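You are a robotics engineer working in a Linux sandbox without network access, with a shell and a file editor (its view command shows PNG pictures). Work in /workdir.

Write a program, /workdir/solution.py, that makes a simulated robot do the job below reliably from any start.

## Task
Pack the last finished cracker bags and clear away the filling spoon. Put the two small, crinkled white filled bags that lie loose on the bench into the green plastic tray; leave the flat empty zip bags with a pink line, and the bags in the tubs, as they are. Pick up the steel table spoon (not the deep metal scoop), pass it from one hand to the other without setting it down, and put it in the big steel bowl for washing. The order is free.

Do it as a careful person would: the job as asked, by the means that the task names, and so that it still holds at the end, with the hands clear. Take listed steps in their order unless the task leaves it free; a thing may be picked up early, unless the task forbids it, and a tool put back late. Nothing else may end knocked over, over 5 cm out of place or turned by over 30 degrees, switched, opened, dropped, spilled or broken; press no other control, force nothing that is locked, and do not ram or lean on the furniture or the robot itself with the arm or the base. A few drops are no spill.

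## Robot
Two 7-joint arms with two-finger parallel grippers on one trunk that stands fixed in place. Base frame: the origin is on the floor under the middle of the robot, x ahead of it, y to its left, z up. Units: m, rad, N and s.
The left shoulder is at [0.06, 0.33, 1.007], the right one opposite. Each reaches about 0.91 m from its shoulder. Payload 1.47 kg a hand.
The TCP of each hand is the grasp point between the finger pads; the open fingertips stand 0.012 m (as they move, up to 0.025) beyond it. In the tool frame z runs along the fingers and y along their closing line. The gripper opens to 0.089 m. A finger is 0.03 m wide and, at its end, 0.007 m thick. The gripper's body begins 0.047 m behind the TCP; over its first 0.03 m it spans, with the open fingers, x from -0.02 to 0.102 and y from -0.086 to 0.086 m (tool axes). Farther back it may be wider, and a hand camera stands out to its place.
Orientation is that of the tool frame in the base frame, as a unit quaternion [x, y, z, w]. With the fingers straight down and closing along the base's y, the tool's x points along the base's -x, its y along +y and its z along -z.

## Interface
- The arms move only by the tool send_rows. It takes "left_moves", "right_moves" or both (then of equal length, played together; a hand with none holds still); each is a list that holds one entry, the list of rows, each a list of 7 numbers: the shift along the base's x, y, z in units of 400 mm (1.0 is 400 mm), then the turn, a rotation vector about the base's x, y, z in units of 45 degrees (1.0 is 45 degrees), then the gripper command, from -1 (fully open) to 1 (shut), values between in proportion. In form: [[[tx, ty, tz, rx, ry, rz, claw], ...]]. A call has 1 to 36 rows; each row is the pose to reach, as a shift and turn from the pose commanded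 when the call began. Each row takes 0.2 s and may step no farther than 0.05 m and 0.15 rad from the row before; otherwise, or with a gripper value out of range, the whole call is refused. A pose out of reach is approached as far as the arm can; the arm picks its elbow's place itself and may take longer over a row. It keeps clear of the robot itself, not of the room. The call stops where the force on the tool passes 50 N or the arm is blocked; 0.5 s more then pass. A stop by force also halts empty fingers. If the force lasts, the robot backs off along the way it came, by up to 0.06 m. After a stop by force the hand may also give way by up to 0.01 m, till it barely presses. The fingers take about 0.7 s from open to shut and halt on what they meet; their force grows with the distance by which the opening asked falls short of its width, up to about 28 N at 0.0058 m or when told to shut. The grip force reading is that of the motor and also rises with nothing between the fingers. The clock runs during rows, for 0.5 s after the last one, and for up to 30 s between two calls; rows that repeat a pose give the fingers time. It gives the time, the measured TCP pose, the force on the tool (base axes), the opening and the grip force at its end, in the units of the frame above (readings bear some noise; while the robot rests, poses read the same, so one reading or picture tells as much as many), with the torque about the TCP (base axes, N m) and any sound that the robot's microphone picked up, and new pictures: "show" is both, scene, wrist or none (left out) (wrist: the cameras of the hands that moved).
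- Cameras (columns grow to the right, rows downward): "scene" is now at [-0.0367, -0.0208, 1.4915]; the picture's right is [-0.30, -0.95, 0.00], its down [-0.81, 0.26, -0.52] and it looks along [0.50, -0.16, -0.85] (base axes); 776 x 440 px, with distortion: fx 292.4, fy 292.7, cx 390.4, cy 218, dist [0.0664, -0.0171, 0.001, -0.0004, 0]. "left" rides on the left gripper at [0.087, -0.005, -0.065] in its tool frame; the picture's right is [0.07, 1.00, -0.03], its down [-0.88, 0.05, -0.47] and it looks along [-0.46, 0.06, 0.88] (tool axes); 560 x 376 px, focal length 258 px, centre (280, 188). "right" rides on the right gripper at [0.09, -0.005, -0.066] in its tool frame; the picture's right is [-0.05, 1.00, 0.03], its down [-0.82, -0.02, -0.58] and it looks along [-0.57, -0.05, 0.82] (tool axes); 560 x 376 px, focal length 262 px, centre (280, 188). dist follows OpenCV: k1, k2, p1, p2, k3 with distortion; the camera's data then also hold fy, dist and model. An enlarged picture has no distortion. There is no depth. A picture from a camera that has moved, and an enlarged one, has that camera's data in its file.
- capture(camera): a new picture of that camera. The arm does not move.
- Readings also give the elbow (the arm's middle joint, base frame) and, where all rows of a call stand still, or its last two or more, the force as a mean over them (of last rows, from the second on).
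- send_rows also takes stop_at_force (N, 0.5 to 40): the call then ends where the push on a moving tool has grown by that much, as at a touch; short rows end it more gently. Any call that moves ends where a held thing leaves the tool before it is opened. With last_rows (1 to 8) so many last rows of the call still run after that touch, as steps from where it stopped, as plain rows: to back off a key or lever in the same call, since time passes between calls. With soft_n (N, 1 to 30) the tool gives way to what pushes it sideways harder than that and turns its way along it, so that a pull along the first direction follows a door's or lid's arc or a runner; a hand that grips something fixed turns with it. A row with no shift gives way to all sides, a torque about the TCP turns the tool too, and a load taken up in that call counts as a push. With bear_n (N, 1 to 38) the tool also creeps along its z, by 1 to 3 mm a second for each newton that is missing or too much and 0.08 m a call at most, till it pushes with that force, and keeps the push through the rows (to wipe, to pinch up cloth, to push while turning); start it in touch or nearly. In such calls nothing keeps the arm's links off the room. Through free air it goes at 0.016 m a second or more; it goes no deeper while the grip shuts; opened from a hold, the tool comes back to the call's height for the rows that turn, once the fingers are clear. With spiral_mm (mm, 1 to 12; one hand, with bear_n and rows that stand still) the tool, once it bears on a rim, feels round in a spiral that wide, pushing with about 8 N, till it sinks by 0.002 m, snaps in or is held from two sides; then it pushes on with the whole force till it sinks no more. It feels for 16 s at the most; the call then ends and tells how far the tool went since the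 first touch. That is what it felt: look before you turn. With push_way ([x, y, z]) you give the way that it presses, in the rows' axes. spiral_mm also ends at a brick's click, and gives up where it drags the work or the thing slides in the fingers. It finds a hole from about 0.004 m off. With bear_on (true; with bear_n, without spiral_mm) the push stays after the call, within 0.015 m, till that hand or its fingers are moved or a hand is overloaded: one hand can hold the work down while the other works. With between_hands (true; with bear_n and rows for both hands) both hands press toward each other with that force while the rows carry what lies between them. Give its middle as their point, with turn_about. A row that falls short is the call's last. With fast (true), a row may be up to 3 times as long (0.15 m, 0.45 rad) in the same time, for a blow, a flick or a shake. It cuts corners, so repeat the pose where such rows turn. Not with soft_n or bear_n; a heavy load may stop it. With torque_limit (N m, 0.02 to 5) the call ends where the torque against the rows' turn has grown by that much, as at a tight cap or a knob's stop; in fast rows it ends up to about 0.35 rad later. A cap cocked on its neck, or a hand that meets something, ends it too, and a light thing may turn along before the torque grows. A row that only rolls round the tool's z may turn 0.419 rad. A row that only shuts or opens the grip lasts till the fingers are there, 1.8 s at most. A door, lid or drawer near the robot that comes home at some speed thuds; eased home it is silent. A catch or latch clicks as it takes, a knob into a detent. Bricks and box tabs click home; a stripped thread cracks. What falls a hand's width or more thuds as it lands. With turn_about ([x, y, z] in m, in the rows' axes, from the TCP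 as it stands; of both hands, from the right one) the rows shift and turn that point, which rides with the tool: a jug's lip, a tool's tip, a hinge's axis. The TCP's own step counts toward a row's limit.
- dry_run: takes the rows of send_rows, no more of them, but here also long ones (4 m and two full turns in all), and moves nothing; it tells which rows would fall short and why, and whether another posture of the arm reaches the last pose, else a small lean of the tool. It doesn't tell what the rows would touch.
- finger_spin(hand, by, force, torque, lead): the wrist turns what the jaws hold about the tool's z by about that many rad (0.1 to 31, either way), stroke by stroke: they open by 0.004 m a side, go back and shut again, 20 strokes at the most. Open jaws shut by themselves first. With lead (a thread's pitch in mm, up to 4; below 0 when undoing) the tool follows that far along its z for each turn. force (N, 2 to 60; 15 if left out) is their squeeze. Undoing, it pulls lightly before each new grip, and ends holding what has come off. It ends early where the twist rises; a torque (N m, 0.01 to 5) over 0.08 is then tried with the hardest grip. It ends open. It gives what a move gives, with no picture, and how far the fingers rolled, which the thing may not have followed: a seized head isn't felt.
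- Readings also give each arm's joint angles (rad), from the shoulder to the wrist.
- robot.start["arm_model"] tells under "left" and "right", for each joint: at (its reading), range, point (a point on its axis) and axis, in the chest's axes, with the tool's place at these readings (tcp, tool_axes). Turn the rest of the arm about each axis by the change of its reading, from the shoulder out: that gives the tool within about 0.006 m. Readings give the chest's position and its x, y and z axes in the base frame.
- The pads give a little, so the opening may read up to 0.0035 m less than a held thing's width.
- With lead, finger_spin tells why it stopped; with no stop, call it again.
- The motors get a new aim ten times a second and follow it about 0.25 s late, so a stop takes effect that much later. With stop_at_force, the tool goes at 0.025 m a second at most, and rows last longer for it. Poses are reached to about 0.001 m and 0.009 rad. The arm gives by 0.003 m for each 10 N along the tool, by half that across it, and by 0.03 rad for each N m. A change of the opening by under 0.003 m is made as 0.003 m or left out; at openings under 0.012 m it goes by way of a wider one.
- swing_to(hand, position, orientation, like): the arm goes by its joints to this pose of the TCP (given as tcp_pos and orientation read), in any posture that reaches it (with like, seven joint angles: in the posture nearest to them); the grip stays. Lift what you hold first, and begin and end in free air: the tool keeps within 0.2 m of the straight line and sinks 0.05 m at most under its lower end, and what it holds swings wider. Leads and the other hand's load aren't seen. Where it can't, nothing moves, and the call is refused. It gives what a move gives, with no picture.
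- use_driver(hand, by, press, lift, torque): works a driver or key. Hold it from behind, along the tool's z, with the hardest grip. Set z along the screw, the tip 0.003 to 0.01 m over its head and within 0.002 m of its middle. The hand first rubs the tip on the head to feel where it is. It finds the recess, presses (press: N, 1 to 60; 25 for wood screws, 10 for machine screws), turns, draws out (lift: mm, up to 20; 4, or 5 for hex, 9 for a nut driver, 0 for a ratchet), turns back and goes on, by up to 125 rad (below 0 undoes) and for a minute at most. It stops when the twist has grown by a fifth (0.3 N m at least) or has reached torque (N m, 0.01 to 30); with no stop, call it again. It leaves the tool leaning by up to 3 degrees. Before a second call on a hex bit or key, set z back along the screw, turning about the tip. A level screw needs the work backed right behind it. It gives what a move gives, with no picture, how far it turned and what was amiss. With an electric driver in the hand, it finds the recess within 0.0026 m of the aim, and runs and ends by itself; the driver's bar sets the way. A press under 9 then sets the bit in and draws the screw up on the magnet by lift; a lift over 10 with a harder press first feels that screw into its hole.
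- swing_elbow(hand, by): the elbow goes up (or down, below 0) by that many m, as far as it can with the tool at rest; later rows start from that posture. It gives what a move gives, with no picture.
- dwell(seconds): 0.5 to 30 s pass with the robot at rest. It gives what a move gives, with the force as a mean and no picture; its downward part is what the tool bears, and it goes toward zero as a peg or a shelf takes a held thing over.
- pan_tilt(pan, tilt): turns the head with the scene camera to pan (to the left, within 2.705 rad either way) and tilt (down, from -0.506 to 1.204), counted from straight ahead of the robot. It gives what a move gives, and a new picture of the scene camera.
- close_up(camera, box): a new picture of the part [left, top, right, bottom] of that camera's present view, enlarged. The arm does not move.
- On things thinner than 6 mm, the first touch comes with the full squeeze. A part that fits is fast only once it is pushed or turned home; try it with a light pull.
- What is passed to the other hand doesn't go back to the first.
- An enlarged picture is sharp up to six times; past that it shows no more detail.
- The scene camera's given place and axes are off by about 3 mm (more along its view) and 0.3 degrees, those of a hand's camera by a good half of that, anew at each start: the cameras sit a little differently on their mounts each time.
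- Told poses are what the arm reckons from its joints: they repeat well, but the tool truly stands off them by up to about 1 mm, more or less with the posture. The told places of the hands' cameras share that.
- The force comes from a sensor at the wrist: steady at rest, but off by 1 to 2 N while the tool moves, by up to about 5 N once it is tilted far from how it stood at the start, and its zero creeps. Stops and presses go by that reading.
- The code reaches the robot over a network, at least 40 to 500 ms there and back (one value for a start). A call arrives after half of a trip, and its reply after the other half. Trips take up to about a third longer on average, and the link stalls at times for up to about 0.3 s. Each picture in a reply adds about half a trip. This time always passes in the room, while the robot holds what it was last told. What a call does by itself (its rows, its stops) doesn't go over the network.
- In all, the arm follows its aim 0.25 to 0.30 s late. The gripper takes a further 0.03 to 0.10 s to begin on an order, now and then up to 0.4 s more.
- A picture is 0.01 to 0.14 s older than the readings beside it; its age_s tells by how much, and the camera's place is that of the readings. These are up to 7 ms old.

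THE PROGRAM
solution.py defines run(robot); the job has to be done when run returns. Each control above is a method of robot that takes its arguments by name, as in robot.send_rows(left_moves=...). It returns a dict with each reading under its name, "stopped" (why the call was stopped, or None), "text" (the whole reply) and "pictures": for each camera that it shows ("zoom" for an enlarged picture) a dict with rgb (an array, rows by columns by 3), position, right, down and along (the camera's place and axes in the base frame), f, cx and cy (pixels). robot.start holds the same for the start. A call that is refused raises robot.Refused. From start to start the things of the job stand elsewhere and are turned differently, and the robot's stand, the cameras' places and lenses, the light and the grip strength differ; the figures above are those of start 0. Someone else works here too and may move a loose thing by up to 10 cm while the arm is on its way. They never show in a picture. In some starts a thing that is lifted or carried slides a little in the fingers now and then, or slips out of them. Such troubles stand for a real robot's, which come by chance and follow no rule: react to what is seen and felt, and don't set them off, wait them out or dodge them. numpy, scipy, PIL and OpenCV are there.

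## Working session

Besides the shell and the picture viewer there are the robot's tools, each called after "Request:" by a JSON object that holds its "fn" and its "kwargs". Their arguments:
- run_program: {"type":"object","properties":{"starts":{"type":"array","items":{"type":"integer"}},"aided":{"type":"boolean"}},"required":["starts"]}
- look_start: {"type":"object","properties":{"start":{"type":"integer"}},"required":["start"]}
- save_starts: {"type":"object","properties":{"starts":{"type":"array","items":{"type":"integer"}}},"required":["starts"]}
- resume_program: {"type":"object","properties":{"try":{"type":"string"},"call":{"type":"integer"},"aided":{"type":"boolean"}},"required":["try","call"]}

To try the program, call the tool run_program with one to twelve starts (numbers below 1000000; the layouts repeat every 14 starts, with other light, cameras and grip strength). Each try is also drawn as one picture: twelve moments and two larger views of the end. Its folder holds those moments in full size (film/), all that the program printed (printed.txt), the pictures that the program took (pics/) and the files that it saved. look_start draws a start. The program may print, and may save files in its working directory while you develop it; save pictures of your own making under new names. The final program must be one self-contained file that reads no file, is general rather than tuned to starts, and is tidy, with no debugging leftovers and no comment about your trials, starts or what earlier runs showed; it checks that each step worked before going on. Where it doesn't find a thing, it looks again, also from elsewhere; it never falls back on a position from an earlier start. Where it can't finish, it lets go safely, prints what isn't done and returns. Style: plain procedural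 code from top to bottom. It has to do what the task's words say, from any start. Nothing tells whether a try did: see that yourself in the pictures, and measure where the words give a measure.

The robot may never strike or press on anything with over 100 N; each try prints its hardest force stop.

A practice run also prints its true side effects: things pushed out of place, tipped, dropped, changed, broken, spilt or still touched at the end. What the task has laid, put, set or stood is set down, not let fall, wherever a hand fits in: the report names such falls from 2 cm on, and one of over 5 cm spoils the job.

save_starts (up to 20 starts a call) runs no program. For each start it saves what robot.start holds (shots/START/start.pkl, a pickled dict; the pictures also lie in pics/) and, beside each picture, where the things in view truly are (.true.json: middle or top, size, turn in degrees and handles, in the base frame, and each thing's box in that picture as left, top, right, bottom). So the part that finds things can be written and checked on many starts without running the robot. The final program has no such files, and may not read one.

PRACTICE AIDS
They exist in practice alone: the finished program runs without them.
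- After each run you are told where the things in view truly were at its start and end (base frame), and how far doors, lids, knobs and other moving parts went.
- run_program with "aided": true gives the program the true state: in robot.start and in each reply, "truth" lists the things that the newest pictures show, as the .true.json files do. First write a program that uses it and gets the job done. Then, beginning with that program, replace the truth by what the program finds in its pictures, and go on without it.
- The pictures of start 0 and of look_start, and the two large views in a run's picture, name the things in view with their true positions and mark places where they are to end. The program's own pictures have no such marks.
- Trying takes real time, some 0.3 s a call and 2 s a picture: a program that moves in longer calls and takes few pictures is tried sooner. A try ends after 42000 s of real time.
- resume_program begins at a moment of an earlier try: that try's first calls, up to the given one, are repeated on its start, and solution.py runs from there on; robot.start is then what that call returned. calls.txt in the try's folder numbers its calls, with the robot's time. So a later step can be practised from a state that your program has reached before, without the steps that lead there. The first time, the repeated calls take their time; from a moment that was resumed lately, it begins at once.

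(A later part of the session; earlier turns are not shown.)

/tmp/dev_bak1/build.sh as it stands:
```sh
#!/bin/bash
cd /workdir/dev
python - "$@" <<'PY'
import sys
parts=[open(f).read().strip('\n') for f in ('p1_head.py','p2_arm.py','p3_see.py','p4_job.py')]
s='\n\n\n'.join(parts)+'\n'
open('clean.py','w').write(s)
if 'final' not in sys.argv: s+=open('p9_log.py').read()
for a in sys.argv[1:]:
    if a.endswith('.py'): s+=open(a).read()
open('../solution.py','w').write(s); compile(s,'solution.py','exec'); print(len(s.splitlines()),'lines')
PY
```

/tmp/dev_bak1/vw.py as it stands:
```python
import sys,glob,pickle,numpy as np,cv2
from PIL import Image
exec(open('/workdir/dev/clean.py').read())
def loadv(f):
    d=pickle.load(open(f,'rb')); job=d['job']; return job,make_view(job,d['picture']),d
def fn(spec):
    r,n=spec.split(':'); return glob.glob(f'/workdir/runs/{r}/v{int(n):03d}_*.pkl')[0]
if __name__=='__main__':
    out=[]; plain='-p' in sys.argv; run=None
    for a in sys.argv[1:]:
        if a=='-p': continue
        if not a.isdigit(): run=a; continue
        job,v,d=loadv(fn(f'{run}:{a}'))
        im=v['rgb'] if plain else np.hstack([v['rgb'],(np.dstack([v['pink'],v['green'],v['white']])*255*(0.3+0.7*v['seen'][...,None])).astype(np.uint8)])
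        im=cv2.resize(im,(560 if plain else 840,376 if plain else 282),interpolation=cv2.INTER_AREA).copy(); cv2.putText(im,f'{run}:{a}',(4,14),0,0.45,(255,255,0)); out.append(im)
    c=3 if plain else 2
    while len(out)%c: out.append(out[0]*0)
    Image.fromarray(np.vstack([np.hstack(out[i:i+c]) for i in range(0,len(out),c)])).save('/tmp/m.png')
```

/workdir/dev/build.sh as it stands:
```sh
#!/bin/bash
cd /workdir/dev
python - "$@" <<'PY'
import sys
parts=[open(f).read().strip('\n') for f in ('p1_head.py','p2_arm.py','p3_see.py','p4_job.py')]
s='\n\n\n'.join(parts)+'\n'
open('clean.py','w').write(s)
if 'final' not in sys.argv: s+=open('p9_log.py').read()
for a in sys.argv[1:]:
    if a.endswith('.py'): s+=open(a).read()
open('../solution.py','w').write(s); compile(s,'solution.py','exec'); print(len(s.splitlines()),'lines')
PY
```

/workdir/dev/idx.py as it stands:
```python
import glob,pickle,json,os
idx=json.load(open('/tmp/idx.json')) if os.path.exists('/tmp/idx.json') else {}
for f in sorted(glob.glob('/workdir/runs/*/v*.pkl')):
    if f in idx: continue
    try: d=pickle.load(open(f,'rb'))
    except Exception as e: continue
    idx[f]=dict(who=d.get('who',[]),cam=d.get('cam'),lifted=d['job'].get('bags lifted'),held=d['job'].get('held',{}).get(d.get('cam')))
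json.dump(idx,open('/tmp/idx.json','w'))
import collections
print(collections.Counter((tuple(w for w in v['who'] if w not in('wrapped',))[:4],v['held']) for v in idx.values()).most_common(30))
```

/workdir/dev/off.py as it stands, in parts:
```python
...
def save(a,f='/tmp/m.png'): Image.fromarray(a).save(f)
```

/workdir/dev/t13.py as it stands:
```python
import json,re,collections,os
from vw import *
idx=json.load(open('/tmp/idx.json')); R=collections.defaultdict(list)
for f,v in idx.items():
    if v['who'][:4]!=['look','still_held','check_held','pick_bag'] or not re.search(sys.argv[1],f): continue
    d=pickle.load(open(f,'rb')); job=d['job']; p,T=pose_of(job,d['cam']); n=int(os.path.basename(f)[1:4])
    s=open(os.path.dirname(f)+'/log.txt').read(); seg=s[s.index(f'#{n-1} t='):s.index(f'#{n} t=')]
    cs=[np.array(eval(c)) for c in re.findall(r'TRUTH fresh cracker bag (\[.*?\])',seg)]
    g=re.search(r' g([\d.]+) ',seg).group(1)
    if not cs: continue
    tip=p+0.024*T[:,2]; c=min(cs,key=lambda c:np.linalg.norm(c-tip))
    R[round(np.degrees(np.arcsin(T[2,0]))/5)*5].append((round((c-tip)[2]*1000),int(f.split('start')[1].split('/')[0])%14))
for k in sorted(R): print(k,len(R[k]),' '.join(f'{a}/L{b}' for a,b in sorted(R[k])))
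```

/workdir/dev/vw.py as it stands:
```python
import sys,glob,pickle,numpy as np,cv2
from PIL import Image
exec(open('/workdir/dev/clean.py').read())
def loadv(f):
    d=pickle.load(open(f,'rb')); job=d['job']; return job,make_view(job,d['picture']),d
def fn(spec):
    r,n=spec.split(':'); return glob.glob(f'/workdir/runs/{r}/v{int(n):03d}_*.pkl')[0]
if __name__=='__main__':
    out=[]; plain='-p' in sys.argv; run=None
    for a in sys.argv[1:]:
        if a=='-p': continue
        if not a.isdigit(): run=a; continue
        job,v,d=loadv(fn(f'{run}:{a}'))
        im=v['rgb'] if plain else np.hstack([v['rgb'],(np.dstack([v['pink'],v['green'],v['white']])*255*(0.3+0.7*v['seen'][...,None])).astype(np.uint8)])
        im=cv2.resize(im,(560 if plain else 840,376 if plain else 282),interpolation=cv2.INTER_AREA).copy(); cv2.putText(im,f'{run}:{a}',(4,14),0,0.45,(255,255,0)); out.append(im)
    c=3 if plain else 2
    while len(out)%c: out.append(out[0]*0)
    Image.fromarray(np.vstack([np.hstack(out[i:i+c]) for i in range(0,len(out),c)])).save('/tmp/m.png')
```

Request:
{"fn": "run_program", "kwargs": {"starts": [0,2,3,4,5,6,9,12,14,16,17,18], "aided": true}}

```text
start 0: the program crashed; ended at 90 s after 26 calls; force stops 0; side effects: filled bag is still touched; picture: runs/021_start0/film.png
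truly, at the start (base frame, m): fresh cracker bag middle [0.439, -0.039, 0.733], turned 15.0 degrees; green tray top [0.894, -0.175, 0.727], turned -1.0 degrees; fresh cracker bag middle [0.545, -0.049, 0.733], turned -91.0 degrees; spoon middle [0.428, -0.177, 0.732], turned -13.0 degrees; mixing bowl top [0.393, 0.162, 0.727], turned -13.0 degrees; mixed cracker bag middle [0.589, 0.184, 0.911], turned -111.0 degrees; mixed cracker bag middle [0.569, 0.117, 0.888], turned -78.0 degrees; mixed cracker bag middle [0.626, 0.124, 0.911], turned -92.0 degrees; mixed cracker bag middle [0.627, 0.092, 0.92], turned 153.0 degrees; mixed cracker bag middle [0.632, 0.182, 0.917], turned -172.0 degrees; steel mixing bowl middle [0.393, 0.162, 0.785], turned -13.0 degrees; mixed cracker bag middle [0.581, 0.177, 0.854], turned -124.0 degrees; mixed cracker bag middle [0.598, 0.153, 0.863], turned -80.0 degrees; mixed cracker bag middle [0.636, 0.129, 0.892], turned 151.0 degrees; mixed cracker bag middle [0.613, 0.055, 0.876], turned -41.0 degrees; mixed cracker bag middle [0.659, 0.226, 0.89], turned -168.0 degrees
truly, at the end (base frame, m): fresh cracker bag middle [0.436, -0.039, 0.812]; fresh cracker bag middle [0.545, -0.049, 0.733], turned -91.0 degrees; spoon middle [0.428, -0.177, 0.732], turned -13.0 degrees; mixing bowl top [0.393, 0.162, 0.727], turned -13.0 degrees; mixed cracker bag middle [0.58, 0.104, 0.823], turned -85.0 degrees; mixed cracker bag middle [0.613, 0.055, 0.876], turned -41.0 degrees; steel mixing bowl middle [0.393, 0.162, 0.785], turned -13.0 degrees; mixed cracker bag middle [0.569, 0.117, 0.888], turned -78.0 degrees; mixed cracker bag middle [0.628, 0.051, 0.825], turned -25.0 degrees; mixed cracker bag middle [0.614, 0.08, 0.757], turned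 59.0 degrees; empty zip bag middle [0.646, -0.053, 0.723], its own corners [[0.642, 0.003, 0.724], [0.593, -0.033, 0.724], [0.647, -0.107, 0.723], [0.697, -0.071, 0.723]], 100% lying open; empty zip bag middle [0.651, -0.059, 0.726], its own corners [[0.652, -0.002, 0.726], [0.6, -0.035, 0.725], [0.649, -0.113, 0.726], [0.701, -0.08, 0.727]], 100% lying open; mixed cracker bag middle [0.578, 0.145, 0.772], turned -98.0 degrees; mixed cracker bag middle [0.598, 0.153, 0.863], turned -80.0 degrees; empty zip bag middle [0.659, -0.049, 0.724], its own corners [[0.662, -0.106, 0.723], [0.712, -0.069, 0.723], [0.657, 0.005, 0.725], [0.608, -0.032, 0.725]], 100% lying open; mixed cracker bag middle [0.662, 0.041, 0.772], turned -4.0 degrees
#0 config -15 0.04
Traceback (most recent call last):
  File "solution.py", line 1479, in run
    pick_bag(job, hand, search(job, "bag")); a = state()
                                                 ~~~~~^^
  File "solution.py", line 1476, in state
    return round((c - tip)[2] * 1000), r[hand + '_grasp_force']
                                       ~^^^^^^^^^^^^^^^^^^^^^^^
KeyError: 'right_grasp_force'

start 2: the program crashed; ended at 95 s after 27 calls; force stops 0; side effects: filled bag is still touched; picture: runs/021_start2/film.png
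truly, at the start (base frame, m): fresh cracker bag middle [0.489, 0.04, 0.724], turned 5.0 degrees; green tray top [0.932, -0.165, 0.718], turned 0.0 degrees; fresh cracker bag middle [0.535, -0.133, 0.724], turned 37.0 degrees; spoon middle [0.362, -0.06, 0.723], turned -118.0 degrees; mixing bowl top [0.404, 0.254, 0.718], turned 177.0 degrees; mixed cracker bag middle [0.62, 0.187, 0.902], turned -110.0 degrees; mixed cracker bag middle [0.601, 0.12, 0.88], turned -76.0 degrees; mixed cracker bag middle [0.662, 0.186, 0.908], turned -171.0 degrees; mixed cracker bag middle [0.658, 0.128, 0.902], turned -90.0 degrees; steel mixing bowl middle [0.404, 0.254, 0.776], turned 177.0 degrees; mixed cracker bag middle [0.612, 0.18, 0.845], turned -123.0 degrees; mixed cracker bag middle [0.66, 0.096, 0.911], turned 154.0 degrees; mixed cracker bag middle [0.63, 0.156, 0.854], turned -79.0 degrees; mixed cracker bag middle [0.689, 0.231, 0.881], turned -167.0 degrees; mixed cracker bag middle [0.613, 0.107, 0.815], turned -83.0 degrees; mixed cracker bag middle [0.647, 0.059, 0.867], turned -40.0 degrees
truly, at the end (base frame, m): fresh cracker bag middle [0.489, 0.04, 0.724], turned 5.0 degrees; green tray top [0.932, -0.165, 0.718], turned 0.0 degrees; fresh cracker bag middle [0.533, -0.132, 0.806]; spoon middle [0.362, -0.06, 0.723], turned -118.0 degrees; mixing bowl top [0.404, 0.254, 0.718], turned 177.0 degrees; empty zip bag middle [0.682, -0.049, 0.715], its own corners [[0.677, 0.008, 0.715], [0.628, -0.03, 0.715], [0.684, -0.103, 0.714], [0.733, -0.065, 0.714]], 100% lying open; empty zip bag middle [0.687, -0.054, 0.717], its own corners [[0.687, 0.003, 0.717], [0.636, -0.031, 0.717], [0.686, -0.108, 0.717], [0.738, -0.075, 0.718]], 100% lying open; mixed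 cracker bag middle [0.601, 0.12, 0.88], turned -76.0 degrees; empty zip bag middle [0.711, -0.11, 0.716], its own corners [[0.725, -0.165, 0.716], [0.767, -0.119, 0.716], [0.699, -0.057, 0.716], [0.657, -0.103, 0.714]], 100% lying open; empty zip bag middle [0.709, -0.091, 0.717], its own corners [[0.76, -0.067, 0.716], [0.708, -0.034, 0.717], [0.659, -0.111, 0.715], [0.711, -0.145, 0.717]], 100% lying open; mixed cracker bag middle [0.66, 0.096, 0.911], turned 154.0 degrees; empty zip bag middle [0.695, -0.045, 0.715], its own corners [[0.699, -0.101, 0.714], [0.748, -0.063, 0.714], [0.692, 0.009, 0.716], [0.643, -0.028, 0.716]], 100% lying open; empty zip bag middle [0.704, -0.06, 0.716], its own corners [[0.702, -0.117, 0.715], [0.755, -0.085, 0.714], [0.708, -0.006, 0.716], [0.655, -0.038, 0.716]], 100% lying open; mixed cracker bag middle [0.658, 0.128, 0.902], turned -90.0 degrees; mixed cracker bag middle [0.647, 0.059, 0.867], turned -40.0 degrees; mixed cracker bag middle [0.661, 0.055, 0.816], turned -24.0 degrees
#0 config -15 0.032
Traceback (most recent call last):
  File "solution.py", line 1479, in run
    pick_bag(job, hand, search(job, "bag")); a = state()
                                                 ~~~~~^^
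  File "solution.py", line 1476, in state
    return round((c - tip)[2] * 1000), r[hand + '_grasp_force']
                                       ~^^^^^^^^^^^^^^^^^^^^^^^
KeyError: 'right_grasp_force'

start 3: the program crashed; ended at 83 s after 24 calls; force stops 0; side effects: filled bag is still touched; picture: runs/021_start3/film.png
truly, at the start (base frame, m): fresh cracker bag middle [0.364, -0.172, 0.737], turned 52.0 degrees; green tray top [0.933, -0.309, 0.731], turned -177.0 degrees; fresh cracker bag middle [0.483, -0.198, 0.737], turned 85.0 degrees; spoon middle [0.352, -0.273, 0.736], turned 9.0 degrees; mixing bowl top [0.347, 0.083, 0.731], turned 99.0 degrees; mixed cracker bag middle [0.536, 0.056, 0.915], turned -115.0 degrees; mixed cracker bag middle [0.511, -0.009, 0.893], turned -81.0 degrees; mixed cracker bag middle [0.568, -0.038, 0.924], turned 150.0 degrees; mixed cracker bag middle [0.569, -0.006, 0.915], turned -95.0 degrees; mixed cracker bag middle [0.578, 0.051, 0.921], turned -176.0 degrees; mixed cracker bag middle [0.543, 0.024, 0.867], turned -83.0 degrees; mixed cracker bag middle [0.579, -0.001, 0.896], turned 148.0 degrees; mixed cracker bag middle [0.527, 0.05, 0.858], turned -128.0 degrees; mixed cracker bag middle [0.552, -0.074, 0.88], turned -45.0 degrees; mixed cracker bag middle [0.618, -0.031, 0.914], turned -1.0 degrees; mixed cracker bag middle [0.598, -0.026, 0.875], turned -117.0 degrees
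truly, at the end (base frame, m): fresh cracker bag middle [0.364, -0.171, 0.819]; green tray top [0.933, -0.309, 0.731], turned -177.0 degrees; fresh cracker bag middle [0.483, -0.198, 0.737], turned 85.0 degrees; spoon middle [0.352, -0.273, 0.736], turned 9.0 degrees; mixing bowl top [0.347, 0.083, 0.731], turned 99.0 degrees; mixed cracker bag middle [0.522, -0.023, 0.828], turned -88.0 degrees; mixed cracker bag middle [0.552, -0.074, 0.88], turned -45.0 degrees; mixed cracker bag middle [0.511, -0.009, 0.893], turned -81.0 degrees; mixed cracker bag middle [0.566, -0.079, 0.829], turned -28.0 degrees; mixed cracker bag middle [0.554, -0.049, 0.761], turned 56.0 degrees; empty zip bag middle [0.579, -0.184, 0.728], its own corners [[0.578, -0.127, 0.728], [0.527, -0.161, 0.728], [0.577, -0.238, 0.727], [0.629, -0.204, 0.727]], 100% lying open; empty zip bag middle [0.585, -0.191, 0.73], its own corners [[0.587, -0.134, 0.73], [0.534, -0.166, 0.729], [0.581, -0.245, 0.73], [0.634, -0.213, 0.731]], 100% lying open; mixed cracker bag middle [0.522, 0.017, 0.777], turned -102.0 degrees; empty zip bag middle [0.592, -0.181, 0.728], its own corners [[0.592, -0.238, 0.727], [0.644, -0.204, 0.727], [0.593, -0.127, 0.729], [0.542, -0.161, 0.729]], 100% lying open; steel mixing bowl middle [0.347, 0.083, 0.789], turned 99.0 degrees; mixed cracker bag middle [0.543, 0.024, 0.867], turned -83.0 degrees
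#0 config -15 0.024
Traceback (most recent call last):
  File "solution.py", line 1479, in run
    pick_bag(job, hand, search(job, "bag")); a = state()
                                                 ~~~~~^^
  File "solution.py", line 1476, in state
    return round((c - tip)[2] * 1000), r[hand + '_grasp_force']
                                       ~^^^^^^^^^^^^^^^^^^^^^^^
KeyError: 'right_grasp_force'

start 4: the program crashed; ended at 111 s after 27 calls; force stops 0; side effects: filled bag is still touched; picture: runs/021_start4/film.png
truly, at the start (base frame, m): fresh cracker bag middle [0.338, -0.017, 0.733], turned -60.0 degrees; green tray top [0.911, -0.127, 0.727], turned -5.0 degrees; fresh cracker bag middle [0.558, -0.033, 0.733], turned 89.0 degrees; spoon middle [0.42, -0.106, 0.732], turned -180.0 degrees; mixing bowl top [0.393, 0.199, 0.727], turned 4.0 degrees; mixed cracker bag middle [0.573, 0.157, 0.888], turned -77.0 degrees; mixed cracker bag middle [0.593, 0.224, 0.911], turned -111.0 degrees; mixed cracker bag middle [0.631, 0.132, 0.92], turned 154.0 degrees; mixed cracker bag middle [0.631, 0.164, 0.911], turned -91.0 degrees; mixed cracker bag middle [0.635, 0.222, 0.917], turned -172.0 degrees; mixed cracker bag middle [0.602, 0.193, 0.863], turned -79.0 degrees; mixed cracker bag middle [0.64, 0.17, 0.892], turned 152.0 degrees; mixed cracker bag middle [0.585, 0.217, 0.854], turned -124.0 degrees; mixed cracker bag middle [0.618, 0.096, 0.876], turned -41.0 degrees; mixed cracker bag middle [0.584, 0.144, 0.824], turned -84.0 degrees; mixed cracker bag middle [0.681, 0.143, 0.91], turned 3.0 degrees
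truly, at the end (base frame, m): fresh cracker bag middle [0.338, -0.017, 0.733], turned -60.0 degrees; fresh cracker bag middle [0.559, -0.036, 0.813]; spoon middle [0.42, -0.106, 0.732], turned -180.0 degrees; mixing bowl top [0.393, 0.199, 0.727], turned 4.0 degrees; empty zip bag middle [0.652, -0.013, 0.724], its own corners [[0.648, 0.044, 0.724], [0.599, 0.006, 0.724], [0.654, -0.067, 0.723], [0.704, -0.029, 0.723]], 100% lying open; empty zip bag middle [0.659, -0.019, 0.726], its own corners [[0.657, 0.038, 0.726], [0.606, 0.002, 0.725], [0.659, -0.073, 0.726], [0.71, -0.037, 0.727]], 100% lying open; mixed cracker bag middle [0.633, 0.091, 0.825], turned -24.0 degrees; mixed cracker bag middle [0.618, 0.096, 0.876], turned -41.0 degrees; empty zip bag middle [0.665, -0.008, 0.724], its own corners [[0.669, -0.065, 0.723], [0.719, -0.028, 0.723], [0.663, 0.046, 0.725], [0.614, 0.008, 0.725]], 100% lying open; empty zip bag middle [0.675, -0.024, 0.725], its own corners [[0.673, -0.08, 0.724], [0.726, -0.048, 0.723], [0.678, 0.03, 0.725], [0.625, -0.002, 0.725]], 100% lying open; empty zip bag middle [0.681, -0.054, 0.726], its own corners [[0.732, -0.028, 0.725], [0.678, 0.002, 0.726], [0.632, -0.077, 0.724], [0.686, -0.108, 0.726]], 100% lying open; empty zip bag middle [0.683, -0.074, 0.725], its own corners [[0.699, -0.128, 0.725], [0.739, -0.081, 0.725], [0.67, -0.021, 0.725], [0.629, -0.068, 0.723]], 100% lying open; empty zip bag middle [0.681, 0.017, 0.723], its own corners [[0.735, -0.001, 0.724], [0.718, 0.059, 0.724], [0.63, 0.035, 0.723], [0.646, -0.025, 0.723]], 100% lying open; mixed cracker bag middle [0.667, 0.082, 0.772], turned -3.0 degrees; empty zip bag middle [0.689, -0.089, 0.724], its own corners [[0.694, -0.146, 0.724], [0.743, -0.108, 0.724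], [0.687, -0.035, 0.724], [0.638, -0.073, 0.723]], 100% lying open; mixed cracker bag middle [0.584, 0.144, 0.824], turned -84.0 degrees
truly, parts that move: kitchen scale tare button slides from 0 (shut) to 2 (open) mm: -0 at the start, -0 to -0 on the way, -0 at the end
#0 config 15 0.04
Traceback (most recent call last):
  File "solution.py", line 1479, in run
    pick_bag(job, hand, search(job, "bag")); a = state()
                                                 ~~~~~^^
  File "solution.py", line 1476, in state
    return round((c - tip)[2] * 1000), r[hand + '_grasp_force']
                                       ~^^^^^^^^^^^^^^^^^^^^^^^
KeyError: 'right_grasp_force'

start 5: the program crashed; ended at 99 s after 26 calls; force stops 0; side effects: filled bag is still touched; picture: runs/021_start5/film.png
truly, at the start (base frame, m): fresh cracker bag middle [0.368, -0.048, 0.726], turned 135.0 degrees; green tray top [0.893, -0.125, 0.72], turned 0.0 degrees; fresh cracker bag middle [0.524, -0.03, 0.726], turned 90.0 degrees; spoon middle [0.392, -0.13, 0.725], turned 11.0 degrees; mixing bowl top [0.36, 0.207, 0.72], turned -5.0 degrees; mixed cracker bag middle [0.554, 0.228, 0.904], turned -109.0 degrees; mixed cracker bag middle [0.536, 0.161, 0.881], turned -76.0 degrees; mixed cracker bag middle [0.595, 0.137, 0.913], turned 155.0 degrees; mixed cracker bag middle [0.593, 0.169, 0.904], turned -90.0 degrees; mixed cracker bag middle [0.597, 0.227, 0.91], turned -170.0 degrees; mixed cracker bag middle [0.602, 0.175, 0.885], turned 153.0 degrees; mixed cracker bag middle [0.564, 0.197, 0.856], turned -78.0 degrees; mixed cracker bag middle [0.546, 0.221, 0.847], turned -122.0 degrees; mixed cracker bag middle [0.582, 0.1, 0.869], turned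 -40.0 degrees; mixed cracker bag middle [0.644, 0.149, 0.902], turned 4.0 degrees; mixed cracker bag middle [0.588, 0.181, 0.836], turned 178.0 degrees
truly, at the end (base frame, m): fresh cracker bag middle [0.372, -0.048, 0.808]; green tray top [0.893, -0.125, 0.72], turned 0.0 degrees; fresh cracker bag middle [0.524, -0.03, 0.726], turned 90.0 degrees; spoon middle [0.392, -0.13, 0.725], turned 11.0 degrees; mixing bowl top [0.36, 0.207, 0.72], turned -5.0 degrees; steel mixing bowl middle [0.36, 0.207, 0.778], turned -5.0 degrees; mixed cracker bag middle [0.582, 0.1, 0.869], turned -40.0 degrees; mixed cracker bag middle [0.548, 0.148, 0.816], turned -83.0 degrees; mixed cracker bag middle [0.597, 0.096, 0.818], turned -23.0 degrees; mixed cracker bag middle [0.536, 0.161, 0.881], turned -76.0 degrees; empty zip bag middle [0.619, -0.007, 0.716], its own corners [[0.613, 0.049, 0.717], [0.565, 0.011, 0.717], [0.622, -0.061, 0.716], [0.67, -0.023, 0.716]], 100% lying open; empty zip bag middle [0.625, -0.013, 0.719], its own corners [[0.622, 0.043, 0.719], [0.572, 0.007, 0.718], [0.627, -0.067, 0.719], [0.677, -0.031, 0.72]], 100% lying open; mixed cracker bag middle [0.582, 0.125, 0.75], turned 61.0 degrees; empty zip bag middle [0.631, -0.003, 0.717], its own corners [[0.637, -0.059, 0.716], [0.685, -0.021, 0.716], [0.628, 0.051, 0.718], [0.58, 0.013, 0.718]], 100% lying open; empty zip bag middle [0.642, -0.018, 0.718], its own corners [[0.641, -0.075, 0.717], [0.693, -0.041, 0.716], [0.644, 0.036, 0.718], [0.592, 0.003, 0.718]], 100% lying open; empty zip bag middle [0.649, -0.048, 0.718], its own corners [[0.699, -0.021, 0.718], [0.644, 0.008, 0.718], [0.6, -0.072, 0.717], [0.655, -0.102, 0.719]], 100% lying open
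#0 config 15 0.032
Traceback (most recent call last):
  File "solution.py", line 1479, in run
    pick_bag(job, hand, search(job, "bag")); a = state()
                                                 ~~~~~^^
  File "solution.py", line 1476, in state
    return round((c - tip)[2] * 1000), r[hand + '_grasp_force']
                                       ~^^^^^^^^^^^^^^^^^^^^^^^
KeyError: 'right_grasp_force'

start 6: the program crashed; ended at 88 s after 25 calls; force stops 0; side effects: filled bag is still touched; picture: runs/021_start6/film.png
truly, at the start (base frame, m): fresh cracker bag middle [0.417, -0.203, 0.721], turned 17.0 degrees; green tray top [0.907, -0.269, 0.715], turned 176.0 degrees; fresh cracker bag middle [0.53, -0.255, 0.721], turned -90.0 degrees; spoon middle [0.33, -0.133, 0.72], turned -91.0 degrees; mixing bowl top [0.426, 0.15, 0.715], turned -7.0 degrees; mixed cracker bag middle [0.591, 0.055, 0.877], turned -83.0 degrees; mixed cracker bag middle [0.618, 0.12, 0.9], turned -117.0 degrees; mixed cracker bag middle [0.647, 0.024, 0.909], turned 147.0 degrees; mixed cracker bag middle [0.649, 0.056, 0.899], turned -97.0 degrees; mixed cracker bag middle [0.66, 0.113, 0.905], turned -178.0 degrees; steel mixing bowl middle [0.426, 0.15, 0.774], turned -7.0 degrees; mixed cracker bag middle [0.624, 0.088, 0.851], turned -85.0 degrees; mixed cracker bag middle [0.609, 0.114, 0.842], turned -130.0 degrees; mixed cracker bag middle [0.659, 0.061, 0.88], turned 145.0 degrees; mixed cracker bag middle [0.629, -0.011, 0.864], turned -47.0 degrees; mixed cracker bag middle [0.601, 0.041, 0.812], turned -90.0 degrees
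truly, at the end (base frame, m): fresh cracker bag middle [0.417, -0.203, 0.721], turned 17.0 degrees; green tray top [0.907, -0.269, 0.715], turned 176.0 degrees; fresh cracker bag middle [0.531, -0.255, 0.804]; spoon middle [0.33, -0.133, 0.72], turned -91.0 degrees; mixing bowl top [0.426, 0.15, 0.715], turned -7.0 degrees; empty zip bag middle [0.68, -0.202, 0.712], its own corners [[0.678, -0.259, 0.712], [0.732, -0.227, 0.713], [0.684, -0.148, 0.713], [0.631, -0.18, 0.711]], 100% lying open; empty zip bag middle [0.676, -0.186, 0.713], its own corners [[0.686, -0.242, 0.713], [0.731, -0.199, 0.713], [0.668, -0.132, 0.713], [0.623, -0.174, 0.712]], 100% lying open; empty zip bag middle [0.676, -0.167, 0.714], its own corners [[0.729, -0.146, 0.713], [0.679, -0.11, 0.714], [0.625, -0.184, 0.713], [0.675, -0.221, 0.714]], 100% lying open; empty zip bag middle [0.658, -0.129, 0.715], its own corners [[0.662, -0.072, 0.714], [0.608, -0.102, 0.714], [0.652, -0.182, 0.715], [0.706, -0.153, 0.715]], 100% lying open; empty zip bag middle [0.652, -0.122, 0.712], its own corners [[0.654, -0.065, 0.713], [0.601, -0.097, 0.712], [0.648, -0.176, 0.711], [0.701, -0.144, 0.711]], 100% lying open; empty zip bag middle [0.673, -0.135, 0.713], its own corners [[0.665, -0.192, 0.712], [0.721, -0.165, 0.712], [0.682, -0.082, 0.714], [0.626, -0.108, 0.713]], 100% lying open; empty zip bag middle [0.665, -0.119, 0.713], its own corners [[0.663, -0.176, 0.712], [0.716, -0.144, 0.711], [0.669, -0.065, 0.713], [0.616, -0.097, 0.713]], 100% lying open; empty zip bag middle [0.683, -0.096, 0.712], its own corners [[0.735, -0.119, 0.712], [0.725, -0.058, 0.713], [0.634, -0.072, 0.712], [0.644, -0.133, 0.711]], 100% lying open; mixed cracker bag middle [0.644, -0.017, 0.814], turned -31.0 degrees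; mixed cracker bag middle [0.629, -0.011, 0.864], turned -47.0 degrees; mixed cracker bag middle [0.692, -0.03, 0.891], turned 54.0 degrees
#0 config 15 0.024
Traceback (most recent call last):
  File "solution.py", line 1479, in run
    pick_bag(job, hand, search(job, "bag")); a = state()
                                                 ~~~~~^^
  File "solution.py", line 1476, in state
    return round((c - tip)[2] * 1000), r[hand + '_grasp_force']
                                       ~^^^^^^^^^^^^^^^^^^^^^^^
KeyError: 'right_grasp_force'

start 9: the program crashed; ended at 98 s after 27 calls; force stops 0; side effects: filled bag is still touched; picture: runs/021_start9/film.png
truly, at the start (base frame, m): fresh cracker bag middle [0.382, -0.052, 0.721], turned 66.0 degrees; green tray top [0.878, -0.164, 0.715], turned 3.0 degrees; fresh cracker bag middle [0.528, -0.058, 0.721], turned -88.0 degrees; spoon middle [0.394, -0.193, 0.72], turned -14.0 degrees; mixing bowl top [0.355, 0.149, 0.715], turned -8.0 degrees; mixed cracker bag middle [0.55, 0.173, 0.899], turned -107.0 degrees; mixed cracker bag middle [0.534, 0.105, 0.877], turned -74.0 degrees; mixed cracker bag middle [0.591, 0.116, 0.899], turned -88.0 degrees; mixed cracker bag middle [0.594, 0.083, 0.909], turned 157.0 degrees; mixed cracker bag middle [0.592, 0.173, 0.905], turned -168.0 degrees; mixed cracker bag middle [0.542, 0.166, 0.842], turned -120.0 degrees; mixed cracker bag middle [0.561, 0.142, 0.851], turned -76.0 degrees; mixed cracker bag middle [0.6, 0.122, 0.88], turned 155.0 degrees; steel mixing bowl middle [0.355, 0.149, 0.774], turned -8.0 degrees; mixed cracker bag middle [0.582, 0.046, 0.864], turned -37.0 degrees; mixed cracker bag middle [0.585, 0.128, 0.832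], turned -180.0 degrees
truly, at the end (base frame, m): fresh cracker bag middle [0.38, -0.052, 0.797]; fresh cracker bag middle [0.528, -0.058, 0.721], turned -88.0 degrees; spoon middle [0.394, -0.193, 0.72], turned -14.0 degrees; mixing bowl top [0.355, 0.149, 0.715], turned -8.0 degrees; steel mixing bowl middle [0.355, 0.149, 0.774], turned -8.0 degrees; mixed cracker bag middle [0.546, 0.092, 0.812], turned -81.0 degrees; mixed cracker bag middle [0.534, 0.105, 0.877], turned -74.0 degrees; mixed cracker bag middle [0.582, 0.046, 0.864], turned -37.0 degrees; mixed cracker bag middle [0.597, 0.043, 0.814], turned -21.0 degrees; mixed cracker bag middle [0.581, 0.071, 0.745], turned 63.0 degrees; mixed cracker bag middle [0.541, 0.133, 0.761], turned -94.0 degrees; mixed cracker bag middle [0.561, 0.142, 0.851], turned -76.0 degrees; empty zip bag middle [0.623, -0.06, 0.712], its own corners [[0.615, -0.004, 0.713], [0.568, -0.044, 0.712], [0.628, -0.114, 0.711], [0.675, -0.074, 0.711]], 100% lying open; empty zip bag middle [0.629, -0.065, 0.715], its own corners [[0.625, -0.008, 0.714], [0.575, -0.045, 0.714], [0.63, -0.119, 0.714], [0.68, -0.082, 0.715]], 100% lying open; mixed cracker bag middle [0.542, 0.166, 0.842], turned -120.0 degrees; mixed cracker bag middle [0.594, 0.083, 0.909], turned 157.0 degrees
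#0 config 30 0.04
Traceback (most recent call last):
  File "solution.py", line 1479, in run
    pick_bag(job, hand, search(job, "bag")); a = state()
                                                 ~~~~~^^
  File "solution.py", line 1476, in state
    return round((c - tip)[2] * 1000), r[hand + '_grasp_force']
                                       ~^^^^^^^^^^^^^^^^^^^^^^^
KeyError: 'right_grasp_force'

start 12: the program crashed; ended at 98 s after 26 calls; force stops 0; side effects: filled bag is still touched; picture: runs/021_start12/film.png
truly, at the start (base frame, m): fresh cracker bag middle [0.388, 0.01, 0.723], turned 46.0 degrees; green tray top [0.862, -0.097, 0.717], turned 3.0 degrees; fresh cracker bag middle [0.512, -0.024, 0.723], turned 93.0 degrees; spoon middle [0.345, -0.147, 0.722], turned 168.0 degrees; mixing bowl top [0.332, 0.218, 0.717], turned 2.0 degrees; mixed cracker bag middle [0.528, 0.235, 0.902], turned -106.0 degrees; mixed cracker bag middle [0.513, 0.167, 0.879], turned -73.0 degrees; mixed cracker bag middle [0.571, 0.237, 0.907], turned -168.0 degrees; mixed cracker bag middle [0.57, 0.178, 0.902], turned -87.0 degrees; mixed cracker bag middle [0.574, 0.146, 0.911], turned 158.0 degrees; mixed cracker bag middle [0.521, 0.228, 0.845], turned -120.0 degrees; mixed cracker bag middle [0.54, 0.205, 0.853], turned -75.0 degrees; mixed cracker bag middle [0.579, 0.185, 0.882], turned 156.0 degrees; mixed cracker bag middle [0.594, 0.283, 0.88], turned -163.0 degrees; mixed cracker bag middle [0.564, 0.191, 0.834], turned -179.0 degrees; mixed cracker bag middle [0.622, 0.161, 0.9], turned 7.0 degrees
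truly, at the end (base frame, m): fresh cracker bag middle [0.388, 0.013, 0.801]; fresh cracker bag middle [0.512, -0.024, 0.723], turned 93.0 degrees; spoon middle [0.345, -0.147, 0.722], turned 168.0 degrees; mixing bowl top [0.332, 0.218, 0.717], turned 2.0 degrees; mixed cracker bag middle [0.526, 0.155, 0.814], turned -80.0 degrees; mixed cracker bag middle [0.563, 0.109, 0.866], turned -37.0 degrees; mixed cracker bag middle [0.513, 0.167, 0.879], turned -73.0 degrees; mixed cracker bag middle [0.578, 0.106, 0.816], turned -20.0 degrees; mixed cracker bag middle [0.561, 0.134, 0.747], turned 64.0 degrees; steel mixing bowl middle [0.332, 0.218, 0.776], turned 2.0 degrees; mixed cracker bag middle [0.52, 0.195, 0.763], turned -94.0 degrees; empty zip bag middle [0.604, 0.004, 0.714], its own corners [[0.596, 0.06, 0.715], [0.55, 0.019, 0.714], [0.61, -0.05, 0.714], [0.657, -0.009, 0.714]], 100% lying open; empty zip bag middle [0.609, -0.001, 0.717], its own corners [[0.605, 0.056, 0.717], [0.556, 0.018, 0.716], [0.612, -0.055, 0.717], [0.661, -0.017, 0.718]], 100% lying open; mixed cracker bag middle [0.54, 0.205, 0.853], turned -75.0 degrees; mixed cracker bag middle [0.574, 0.146, 0.911], turned 158.0 degrees; empty zip bag middle [0.617, 0.009, 0.715], its own corners [[0.625, -0.047, 0.714], [0.672, -0.007, 0.714], [0.611, 0.063, 0.715], [0.565, 0.022, 0.715]], 100% lying open
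#0 config 30 0.032
Traceback (most recent call last):
  File "solution.py", line 1479, in run
    pick_bag(job, hand, search(job, "bag")); a = state()
                                                 ~~~~~^^
  File "solution.py", line 1476, in state
    return round((c - tip)[2] * 1000), r[hand + '_grasp_force']
                                       ~^^^^^^^^^^^^^^^^^^^^^^^
KeyError: 'right_grasp_force'

start 14: the program crashed; ended at 89 s after 27 calls; force stops 0; side effects: filled bag is still touched; picture: runs/021_start14/film.png
truly, at the start (base frame, m): fresh cracker bag middle [0.439, -0.039, 0.733], turned 15.0 degrees; green tray top [0.894, -0.175, 0.727], turned -1.0 degrees; fresh cracker bag middle [0.545, -0.049, 0.733], turned -91.0 degrees; spoon middle [0.428, -0.177, 0.732], turned -13.0 degrees; mixing bowl top [0.393, 0.162, 0.727], turned -13.0 degrees; mixed cracker bag middle [0.569, 0.117, 0.888], turned -78.0 degrees; mixed cracker bag middle [0.589, 0.184, 0.911], turned -111.0 degrees; mixed cracker bag middle [0.627, 0.092, 0.92], turned 153.0 degrees; mixed cracker bag middle [0.626, 0.124, 0.911], turned -92.0 degrees; steel mixing bowl middle [0.393, 0.162, 0.785], turned -13.0 degrees; mixed cracker bag middle [0.632, 0.182, 0.917], turned -172.0 degrees; mixed cracker bag middle [0.598, 0.153, 0.863], turned -80.0 degrees; mixed cracker bag middle [0.581, 0.177, 0.854], turned -124.0 degrees; mixed cracker bag middle [0.613, 0.055, 0.876], turned -41.0 degrees; mixed cracker bag middle [0.635, 0.13, 0.892], turned 151.0 degrees; mixed cracker bag middle [0.58, 0.104, 0.823], turned -85.0 degrees
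truly, at the end (base frame, m): fresh cracker bag middle [0.439, -0.037, 0.811]; green tray top [0.894, -0.175, 0.727], turned -1.0 degrees; fresh cracker bag middle [0.545, -0.049, 0.733], turned -91.0 degrees; spoon middle [0.428, -0.177, 0.732], turned -13.0 degrees; mixing bowl top [0.393, 0.162, 0.727], turned -13.0 degrees; mixed cracker bag middle [0.58, 0.104, 0.823], turned -85.0 degrees; mixed cracker bag middle [0.613, 0.055, 0.876], turned -41.0 degrees; mixed cracker bag middle [0.628, 0.051, 0.825], turned -25.0 degrees; mixed cracker bag middle [0.569, 0.117, 0.888], turned -78.0 degrees; steel mixing bowl middle [0.393, 0.162, 0.785], turned -13.0 degrees; mixed cracker bag middle [0.614, 0.08, 0.757], turned 59.0 degrees; empty zip bag middle [0.646, -0.053, 0.723], its own corners [[0.642, 0.004, 0.724], [0.593, -0.033, 0.724], [0.647, -0.107, 0.723], [0.697, -0.07, 0.723]], 100% lying open; empty zip bag middle [0.651, -0.059, 0.726], its own corners [[0.652, -0.002, 0.726], [0.6, -0.035, 0.725], [0.649, -0.113, 0.726], [0.701, -0.08, 0.727]], 100% lying open; mixed cracker bag middle [0.578, 0.145, 0.772], turned -98.0 degrees; empty zip bag middle [0.659, -0.049, 0.724], its own corners [[0.662, -0.106, 0.723], [0.712, -0.069, 0.723], [0.657, 0.005, 0.725], [0.608, -0.032, 0.725]], 100% lying open; mixed cracker bag middle [0.598, 0.153, 0.863], turned -80.0 degrees
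#0 config 30 0.024
Traceback (most recent call last):
  File "solution.py", line 1479, in run
    pick_bag(job, hand, search(job, "bag")); a = state()
                                                 ~~~~~^^
  File "solution.py", line 1476, in state
    return round((c - tip)[2] * 1000), r[hand + '_grasp_force']
                                       ~^^^^^^^^^^^^^^^^^^^^^^^
KeyError: 'right_grasp_force'

start 16: the program crashed; ended at 98 s after 28 calls; force stops 0; side effects: filled bag is still touched; picture: runs/021_start16/film.png
truly, at the start (base frame, m): fresh cracker bag middle [0.489, 0.04, 0.724], turned 5.0 degrees; green tray top [0.932, -0.165, 0.718], turned 0.0 degrees; fresh cracker bag middle [0.535, -0.133, 0.724], turned 37.0 degrees; spoon middle [0.362, -0.06, 0.723], turned -118.0 degrees; mixing bowl top [0.404, 0.254, 0.718], turned 177.0 degrees; mixed cracker bag middle [0.601, 0.12, 0.88], turned -76.0 degrees; mixed cracker bag middle [0.62, 0.187, 0.902], turned -110.0 degrees; mixed cracker bag middle [0.658, 0.128, 0.902], turned -90.0 degrees; mixed cracker bag middle [0.66, 0.096, 0.911], turned 154.0 degrees; steel mixing bowl middle [0.404, 0.254, 0.776], turned 177.0 degrees; mixed cracker bag middle [0.612, 0.18, 0.845], turned -123.0 degrees; mixed cracker bag middle [0.63, 0.156, 0.854], turned -79.0 degrees; mixed cracker bag middle [0.662, 0.186, 0.908], turned -171.0 degrees; mixed cracker bag middle [0.647, 0.059, 0.867], turned -40.0 degrees; mixed cracker bag middle [0.613, 0.107, 0.815], turned -83.0 degrees; mixed cracker bag middle [0.653, 0.14, 0.834], turned 177.0 degrees
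truly, at the end (base frame, m): fresh cracker bag middle [0.489, 0.04, 0.724], turned 5.0 degrees; green tray top [0.932, -0.165, 0.718], turned 0.0 degrees; fresh cracker bag middle [0.534, -0.13, 0.801]; spoon middle [0.362, -0.06, 0.723], turned -118.0 degrees; mixing bowl top [0.404, 0.254, 0.718], turned 177.0 degrees; mixed cracker bag middle [0.601, 0.12, 0.88], turned -76.0 degrees; empty zip bag middle [0.682, -0.049, 0.715], its own corners [[0.677, 0.008, 0.715], [0.628, -0.03, 0.715], [0.684, -0.103, 0.714], [0.733, -0.065, 0.714]], 100% lying open; empty zip bag middle [0.687, -0.054, 0.717], its own corners [[0.687, 0.003, 0.717], [0.636, -0.031, 0.717], [0.686, -0.108, 0.717], [0.738, -0.075, 0.718]], 100% lying open; empty zip bag middle [0.711, -0.11, 0.716], its own corners [[0.725, -0.165, 0.716], [0.767, -0.119, 0.716], [0.699, -0.057, 0.716], [0.657, -0.103, 0.714]], 100% lying open; empty zip bag middle [0.709, -0.091, 0.717], its own corners [[0.76, -0.067, 0.716], [0.708, -0.034, 0.717], [0.659, -0.111, 0.715], [0.711, -0.145, 0.717]], 100% lying open; mixed cracker bag middle [0.66, 0.096, 0.911], turned 154.0 degrees; empty zip bag middle [0.718, -0.125, 0.715], its own corners [[0.721, -0.182, 0.715], [0.771, -0.145, 0.715], [0.716, -0.071, 0.715], [0.667, -0.108, 0.714]], 100% lying open; empty zip bag middle [0.695, -0.045, 0.715], its own corners [[0.699, -0.101, 0.714], [0.748, -0.063, 0.714], [0.692, 0.009, 0.716], [0.643, -0.028, 0.716]], 100% lying open; empty zip bag middle [0.704, -0.06, 0.716], its own corners [[0.702, -0.117, 0.715], [0.755, -0.085, 0.714], [0.708, -0.006, 0.716], [0.655, -0.038, 0.716]], 100% lying open; mixed cracker bag middle [0.658, 0.128, 0.902], turned -90.0 degrees; mixed cracker bag middle [0.62, 0.187, 0.902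], turned -110.0 degrees
#0 config 40 0.04
Traceback (most recent call last):
  File "solution.py", line 1479, in run
    pick_bag(job, hand, search(job, "bag")); a = state()
                                                 ~~~~~^^
  File "solution.py", line 1476, in state
    return round((c - tip)[2] * 1000), r[hand + '_grasp_force']
                                       ~^^^^^^^^^^^^^^^^^^^^^^^
KeyError: 'right_grasp_force'

start 17: the program crashed; ended at 100 s after 26 calls; force stops 0; side effects: filled bag is still touched; picture: runs/021_start17/film.png
truly, at the start (base frame, m): fresh cracker bag middle [0.364, -0.172, 0.737], turned 52.0 degrees; green tray top [0.933, -0.309, 0.731], turned -177.0 degrees; fresh cracker bag middle [0.483, -0.198, 0.737], turned 85.0 degrees; spoon middle [0.352, -0.273, 0.736], turned 9.0 degrees; mixing bowl top [0.347, 0.083, 0.731], turned 99.0 degrees; mixed cracker bag middle [0.536, 0.056, 0.915], turned -115.0 degrees; mixed cracker bag middle [0.578, 0.051, 0.921], turned -176.0 degrees; mixed cracker bag middle [0.511, -0.009, 0.893], turned -81.0 degrees; mixed cracker bag middle [0.569, -0.006, 0.915], turned -95.0 degrees; mixed cracker bag middle [0.568, -0.038, 0.924], turned 150.0 degrees; mixed cracker bag middle [0.527, 0.05, 0.858], turned -128.0 degrees; mixed cracker bag middle [0.543, 0.024, 0.867], turned -83.0 degrees; mixed cracker bag middle [0.607, 0.094, 0.894], turned -172.0 degrees; mixed cracker bag middle [0.661, 0.024, 0.939], turned -6.0 degrees; mixed cracker bag middle [0.618, -0.031, 0.914], turned -1.0 degrees; mixed cracker bag middle [0.639, 0.051, 0.898], turned 13.0 degrees
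truly, at the end (base frame, m): fresh cracker bag middle [0.361, -0.171, 0.815]; green tray top [0.933, -0.309, 0.731], turned -177.0 degrees; fresh cracker bag middle [0.483, -0.198, 0.737], turned 85.0 degrees; spoon middle [0.352, -0.273, 0.736], turned 9.0 degrees; mixing bowl top [0.347, 0.083, 0.731], turned 99.0 degrees; mixed cracker bag middle [0.552, -0.074, 0.88], turned -45.0 degrees; mixed cracker bag middle [0.522, -0.023, 0.828], turned -88.0 degrees; mixed cracker bag middle [0.566, -0.079, 0.829], turned -28.0 degrees; mixed cracker bag middle [0.511, -0.009, 0.893], turned -81.0 degrees; empty zip bag middle [0.579, -0.184, 0.728], its own corners [[0.578, -0.127, 0.728], [0.527, -0.161, 0.728], [0.577, -0.238, 0.727], [0.629, -0.204, 0.727]], 100% lying open; mixed cracker bag middle [0.554, -0.049, 0.761], turned 56.0 degrees; empty zip bag middle [0.585, -0.191, 0.73], its own corners [[0.587, -0.134, 0.73], [0.534, -0.166, 0.729], [0.581, -0.245, 0.73], [0.634, -0.213, 0.731]], 100% lying open; empty zip bag middle [0.592, -0.181, 0.728], its own corners [[0.592, -0.238, 0.727], [0.644, -0.204, 0.727], [0.593, -0.127, 0.729], [0.542, -0.161, 0.729]], 100% lying open; empty zip bag middle [0.6, -0.197, 0.729], its own corners [[0.595, -0.253, 0.728], [0.65, -0.225, 0.727], [0.608, -0.143, 0.729], [0.553, -0.171, 0.729]], 100% lying open; mixed cracker bag middle [0.522, 0.017, 0.777], turned -102.0 degrees; mixed cracker bag middle [0.543, 0.024, 0.867], turned -83.0 degrees
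#0 config 40 0.032
Traceback (most recent call last):
  File "solution.py", line 1479, in run
    pick_bag(job, hand, search(job, "bag")); a = state()
                                                 ~~~~~^^
  File "solution.py", line 1476, in state
    return round((c - tip)[2] * 1000), r[hand + '_grasp_force']
                                       ~^^^^^^^^^^^^^^^^^^^^^^^
KeyError: 'right_grasp_force'

start 18: the program crashed; ended at 94 s after 27 calls; force stops 0; side effects: filled bag is still touched; picture: runs/021_start18/film.png
truly, at the start (base frame, m): fresh cracker bag middle [0.338, -0.017, 0.733], turned -60.0 degrees; green tray top [0.911, -0.127, 0.727], turned -5.0 degrees; fresh cracker bag middle [0.558, -0.033, 0.733], turned 89.0 degrees; spoon middle [0.42, -0.106, 0.732], turned -180.0 degrees; mixing bowl top [0.393, 0.199, 0.727], turned 4.0 degrees; mixed cracker bag middle [0.573, 0.157, 0.888], turned -77.0 degrees; mixed cracker bag middle [0.593, 0.224, 0.911], turned -111.0 degrees; mixed cracker bag middle [0.631, 0.132, 0.92], turned 154.0 degrees; mixed cracker bag middle [0.631, 0.164, 0.911], turned -91.0 degrees; steel mixing bowl middle [0.393, 0.199, 0.785], turned 4.0 degrees; mixed cracker bag middle [0.635, 0.222, 0.917], turned -172.0 degrees; mixed cracker bag middle [0.602, 0.193, 0.863], turned -79.0 degrees; mixed cracker bag middle [0.585, 0.217, 0.854], turned -124.0 degrees; mixed cracker bag middle [0.64, 0.17, 0.892], turned 152.0 degrees; mixed cracker bag middle [0.618, 0.096, 0.876], turned -41.0 degrees; mixed cracker bag middle [0.584, 0.144, 0.824], turned -84.0 degrees
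truly, at the end (base frame, m): fresh cracker bag middle [0.34, -0.017, 0.81]; green tray top [0.911, -0.127, 0.727], turned -5.0 degrees; fresh cracker bag middle [0.558, -0.033, 0.733], turned 89.0 degrees; spoon middle [0.42, -0.106, 0.732], turned -180.0 degrees; mixing bowl top [0.393, 0.199, 0.727], turned 4.0 degrees; steel mixing bowl middle [0.393, 0.199, 0.785], turned 4.0 degrees; mixed cracker bag middle [0.584, 0.144, 0.824], turned -84.0 degrees; mixed cracker bag middle [0.573, 0.157, 0.888], turned -77.0 degrees; mixed cracker bag middle [0.618, 0.096, 0.876], turned -41.0 degrees; mixed cracker bag middle [0.633, 0.091, 0.825], turned -24.0 degrees; mixed cracker bag middle [0.618, 0.12, 0.757], turned 60.0 degrees; mixed cracker bag middle [0.582, 0.184, 0.773], turned -98.0 degrees; empty zip bag middle [0.652, -0.013, 0.724], its own corners [[0.648, 0.044, 0.724], [0.599, 0.006, 0.724], [0.654, -0.067, 0.723], [0.704, -0.029, 0.723]], 100% lying open; mixed cracker bag middle [0.602, 0.193, 0.863], turned -79.0 degrees; empty zip bag middle [0.659, -0.019, 0.726], its own corners [[0.657, 0.038, 0.726], [0.606, 0.002, 0.725], [0.659, -0.073, 0.726], [0.71, -0.037, 0.727]], 100% lying open; mixed cracker bag middle [0.585, 0.217, 0.854], turned -124.0 degrees
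truly, parts that move: kitchen scale tare button slides from 0 (shut) to 2 (open) mm: -0 at the start, -0 to -0 on the way, -0 at the end
#0 config 40 0.024
Traceback (most recent call last):
  File "solution.py", line 1479, in run
    pick_bag(job, hand, search(job, "bag")); a = state()
                                                 ~~~~~^^
  File "solution.py", line 1476, in state
    return round((c - tip)[2] * 1000), r[hand + '_grasp_force']
                                       ~^^^^^^^^^^^^^^^^^^^^^^^
KeyError: 'right_grasp_force'
```

```bash
cd /workdir/dev; export OMP_NUM_THREADS=1 OPENBLAS_NUM_THREADS=1; ./build.sh; python idx.py >/dev/null; python t13.py runs/021; args=""; for s in 0 2 3 4 5 6 9 12 14 16 17 18; do d=021_start$s; n=$(grep "look<still_held" ../runs/$d/log.txt | sed 's/ *#\([0-9]*\).*/\1/' | head -1); args="$args $d $n"; echo -n "$(grep config ../runs/$d/log.txt): "; grep -h "set_grip<pick_bag.*w0.0[234]\|lift<pick_bag" ../runs/$d/log.txt | sed 's/.* w\(0[0-9.]*\) g\([0-9.]*\) F\(\[[^]]*\]\).*/\1:\2 \3/' | tr '\n' ' '; echo; done; python vw.py -p $args; python -c "
from PIL import Image
im=Image.open('/tmp/m.png'); W=Image.new('RGB',(280*6,260*2))
for i in range(12): W.paste(im.crop((i%3*560+140,i//3*376+116,i%3*560+420,i//3*376+376)),(i%6*280,i//6*260))
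W.save('/tmp/m.png')"
```

```text
1460 lines
-15 3 5/L0 6/L2 7/L3
15 3 5/L4 7/L5 8/L6
30 3 -2/L9 -1/L0 -1/L12
40 3 -4/L2 -4/L4 -3/L3
config -15 0.04: 0.0394:0.3 [-0.4, 0.0, 0.1] 0.0394:0.5 [-0.2, 0.0, 0.0] 
config -15 0.032: 0.0315:0.8 [-0.5, 0.1, 0.9] 0.0315:0.9 [-0.4, -0.3, 0.5] 
config -15 0.024: 0.024:0.7 [0.0, -0.1, 0.2] 0.024:0.3 [-0.1, 0.3, 0.0] 
config 15 0.04: 0.0396:0.6 [0.0, 0.0, 0.1] 0.0396:0.9 [0.1, -0.1, 0.0] 
config 15 0.032: 0.032:0.4 [-0.7, -0.4, 0.1] 0.032:0.8 [-0.3, -0.3, -0.4] 
config 15 0.024: 0.0244:0.8 [0.0, 0.5, -0.2] 0.0244:0.8 [0.0, 0.2, -0.7] 
config 30 0.04: 0.0379:0.8 [0.0, -0.3, 0.6] 0.0379:0.3 [0.2, -0.1, 0.3] 
config 30 0.032: 0.032:1.6 [-0.4, 0.1, -0.6] 0.032:0.2 [-0.6, 0.0, -0.8] 
config 30 0.024: 0.0232:1.7 [-0.1, -0.1, 0.7] 0.0227:1.2 [0.1, -0.2, -0.2] 
config 40 0.04: 0.04:0.5 [0.1, -0.3, -0.5] 0.04:0.5 [0.0, -0.7, -1.2] 
config 40 0.032: 0.032:1.5 [-0.4, -0.1, 0.7] 0.032:0.8 [-0.4, -0.2, 0.0] 
config 40 0.024: 0.0229:2.0 [-0.6, 0.2, 0.2] 0.0223:0.6 [-0.5, 0.3, -1.1] 
```

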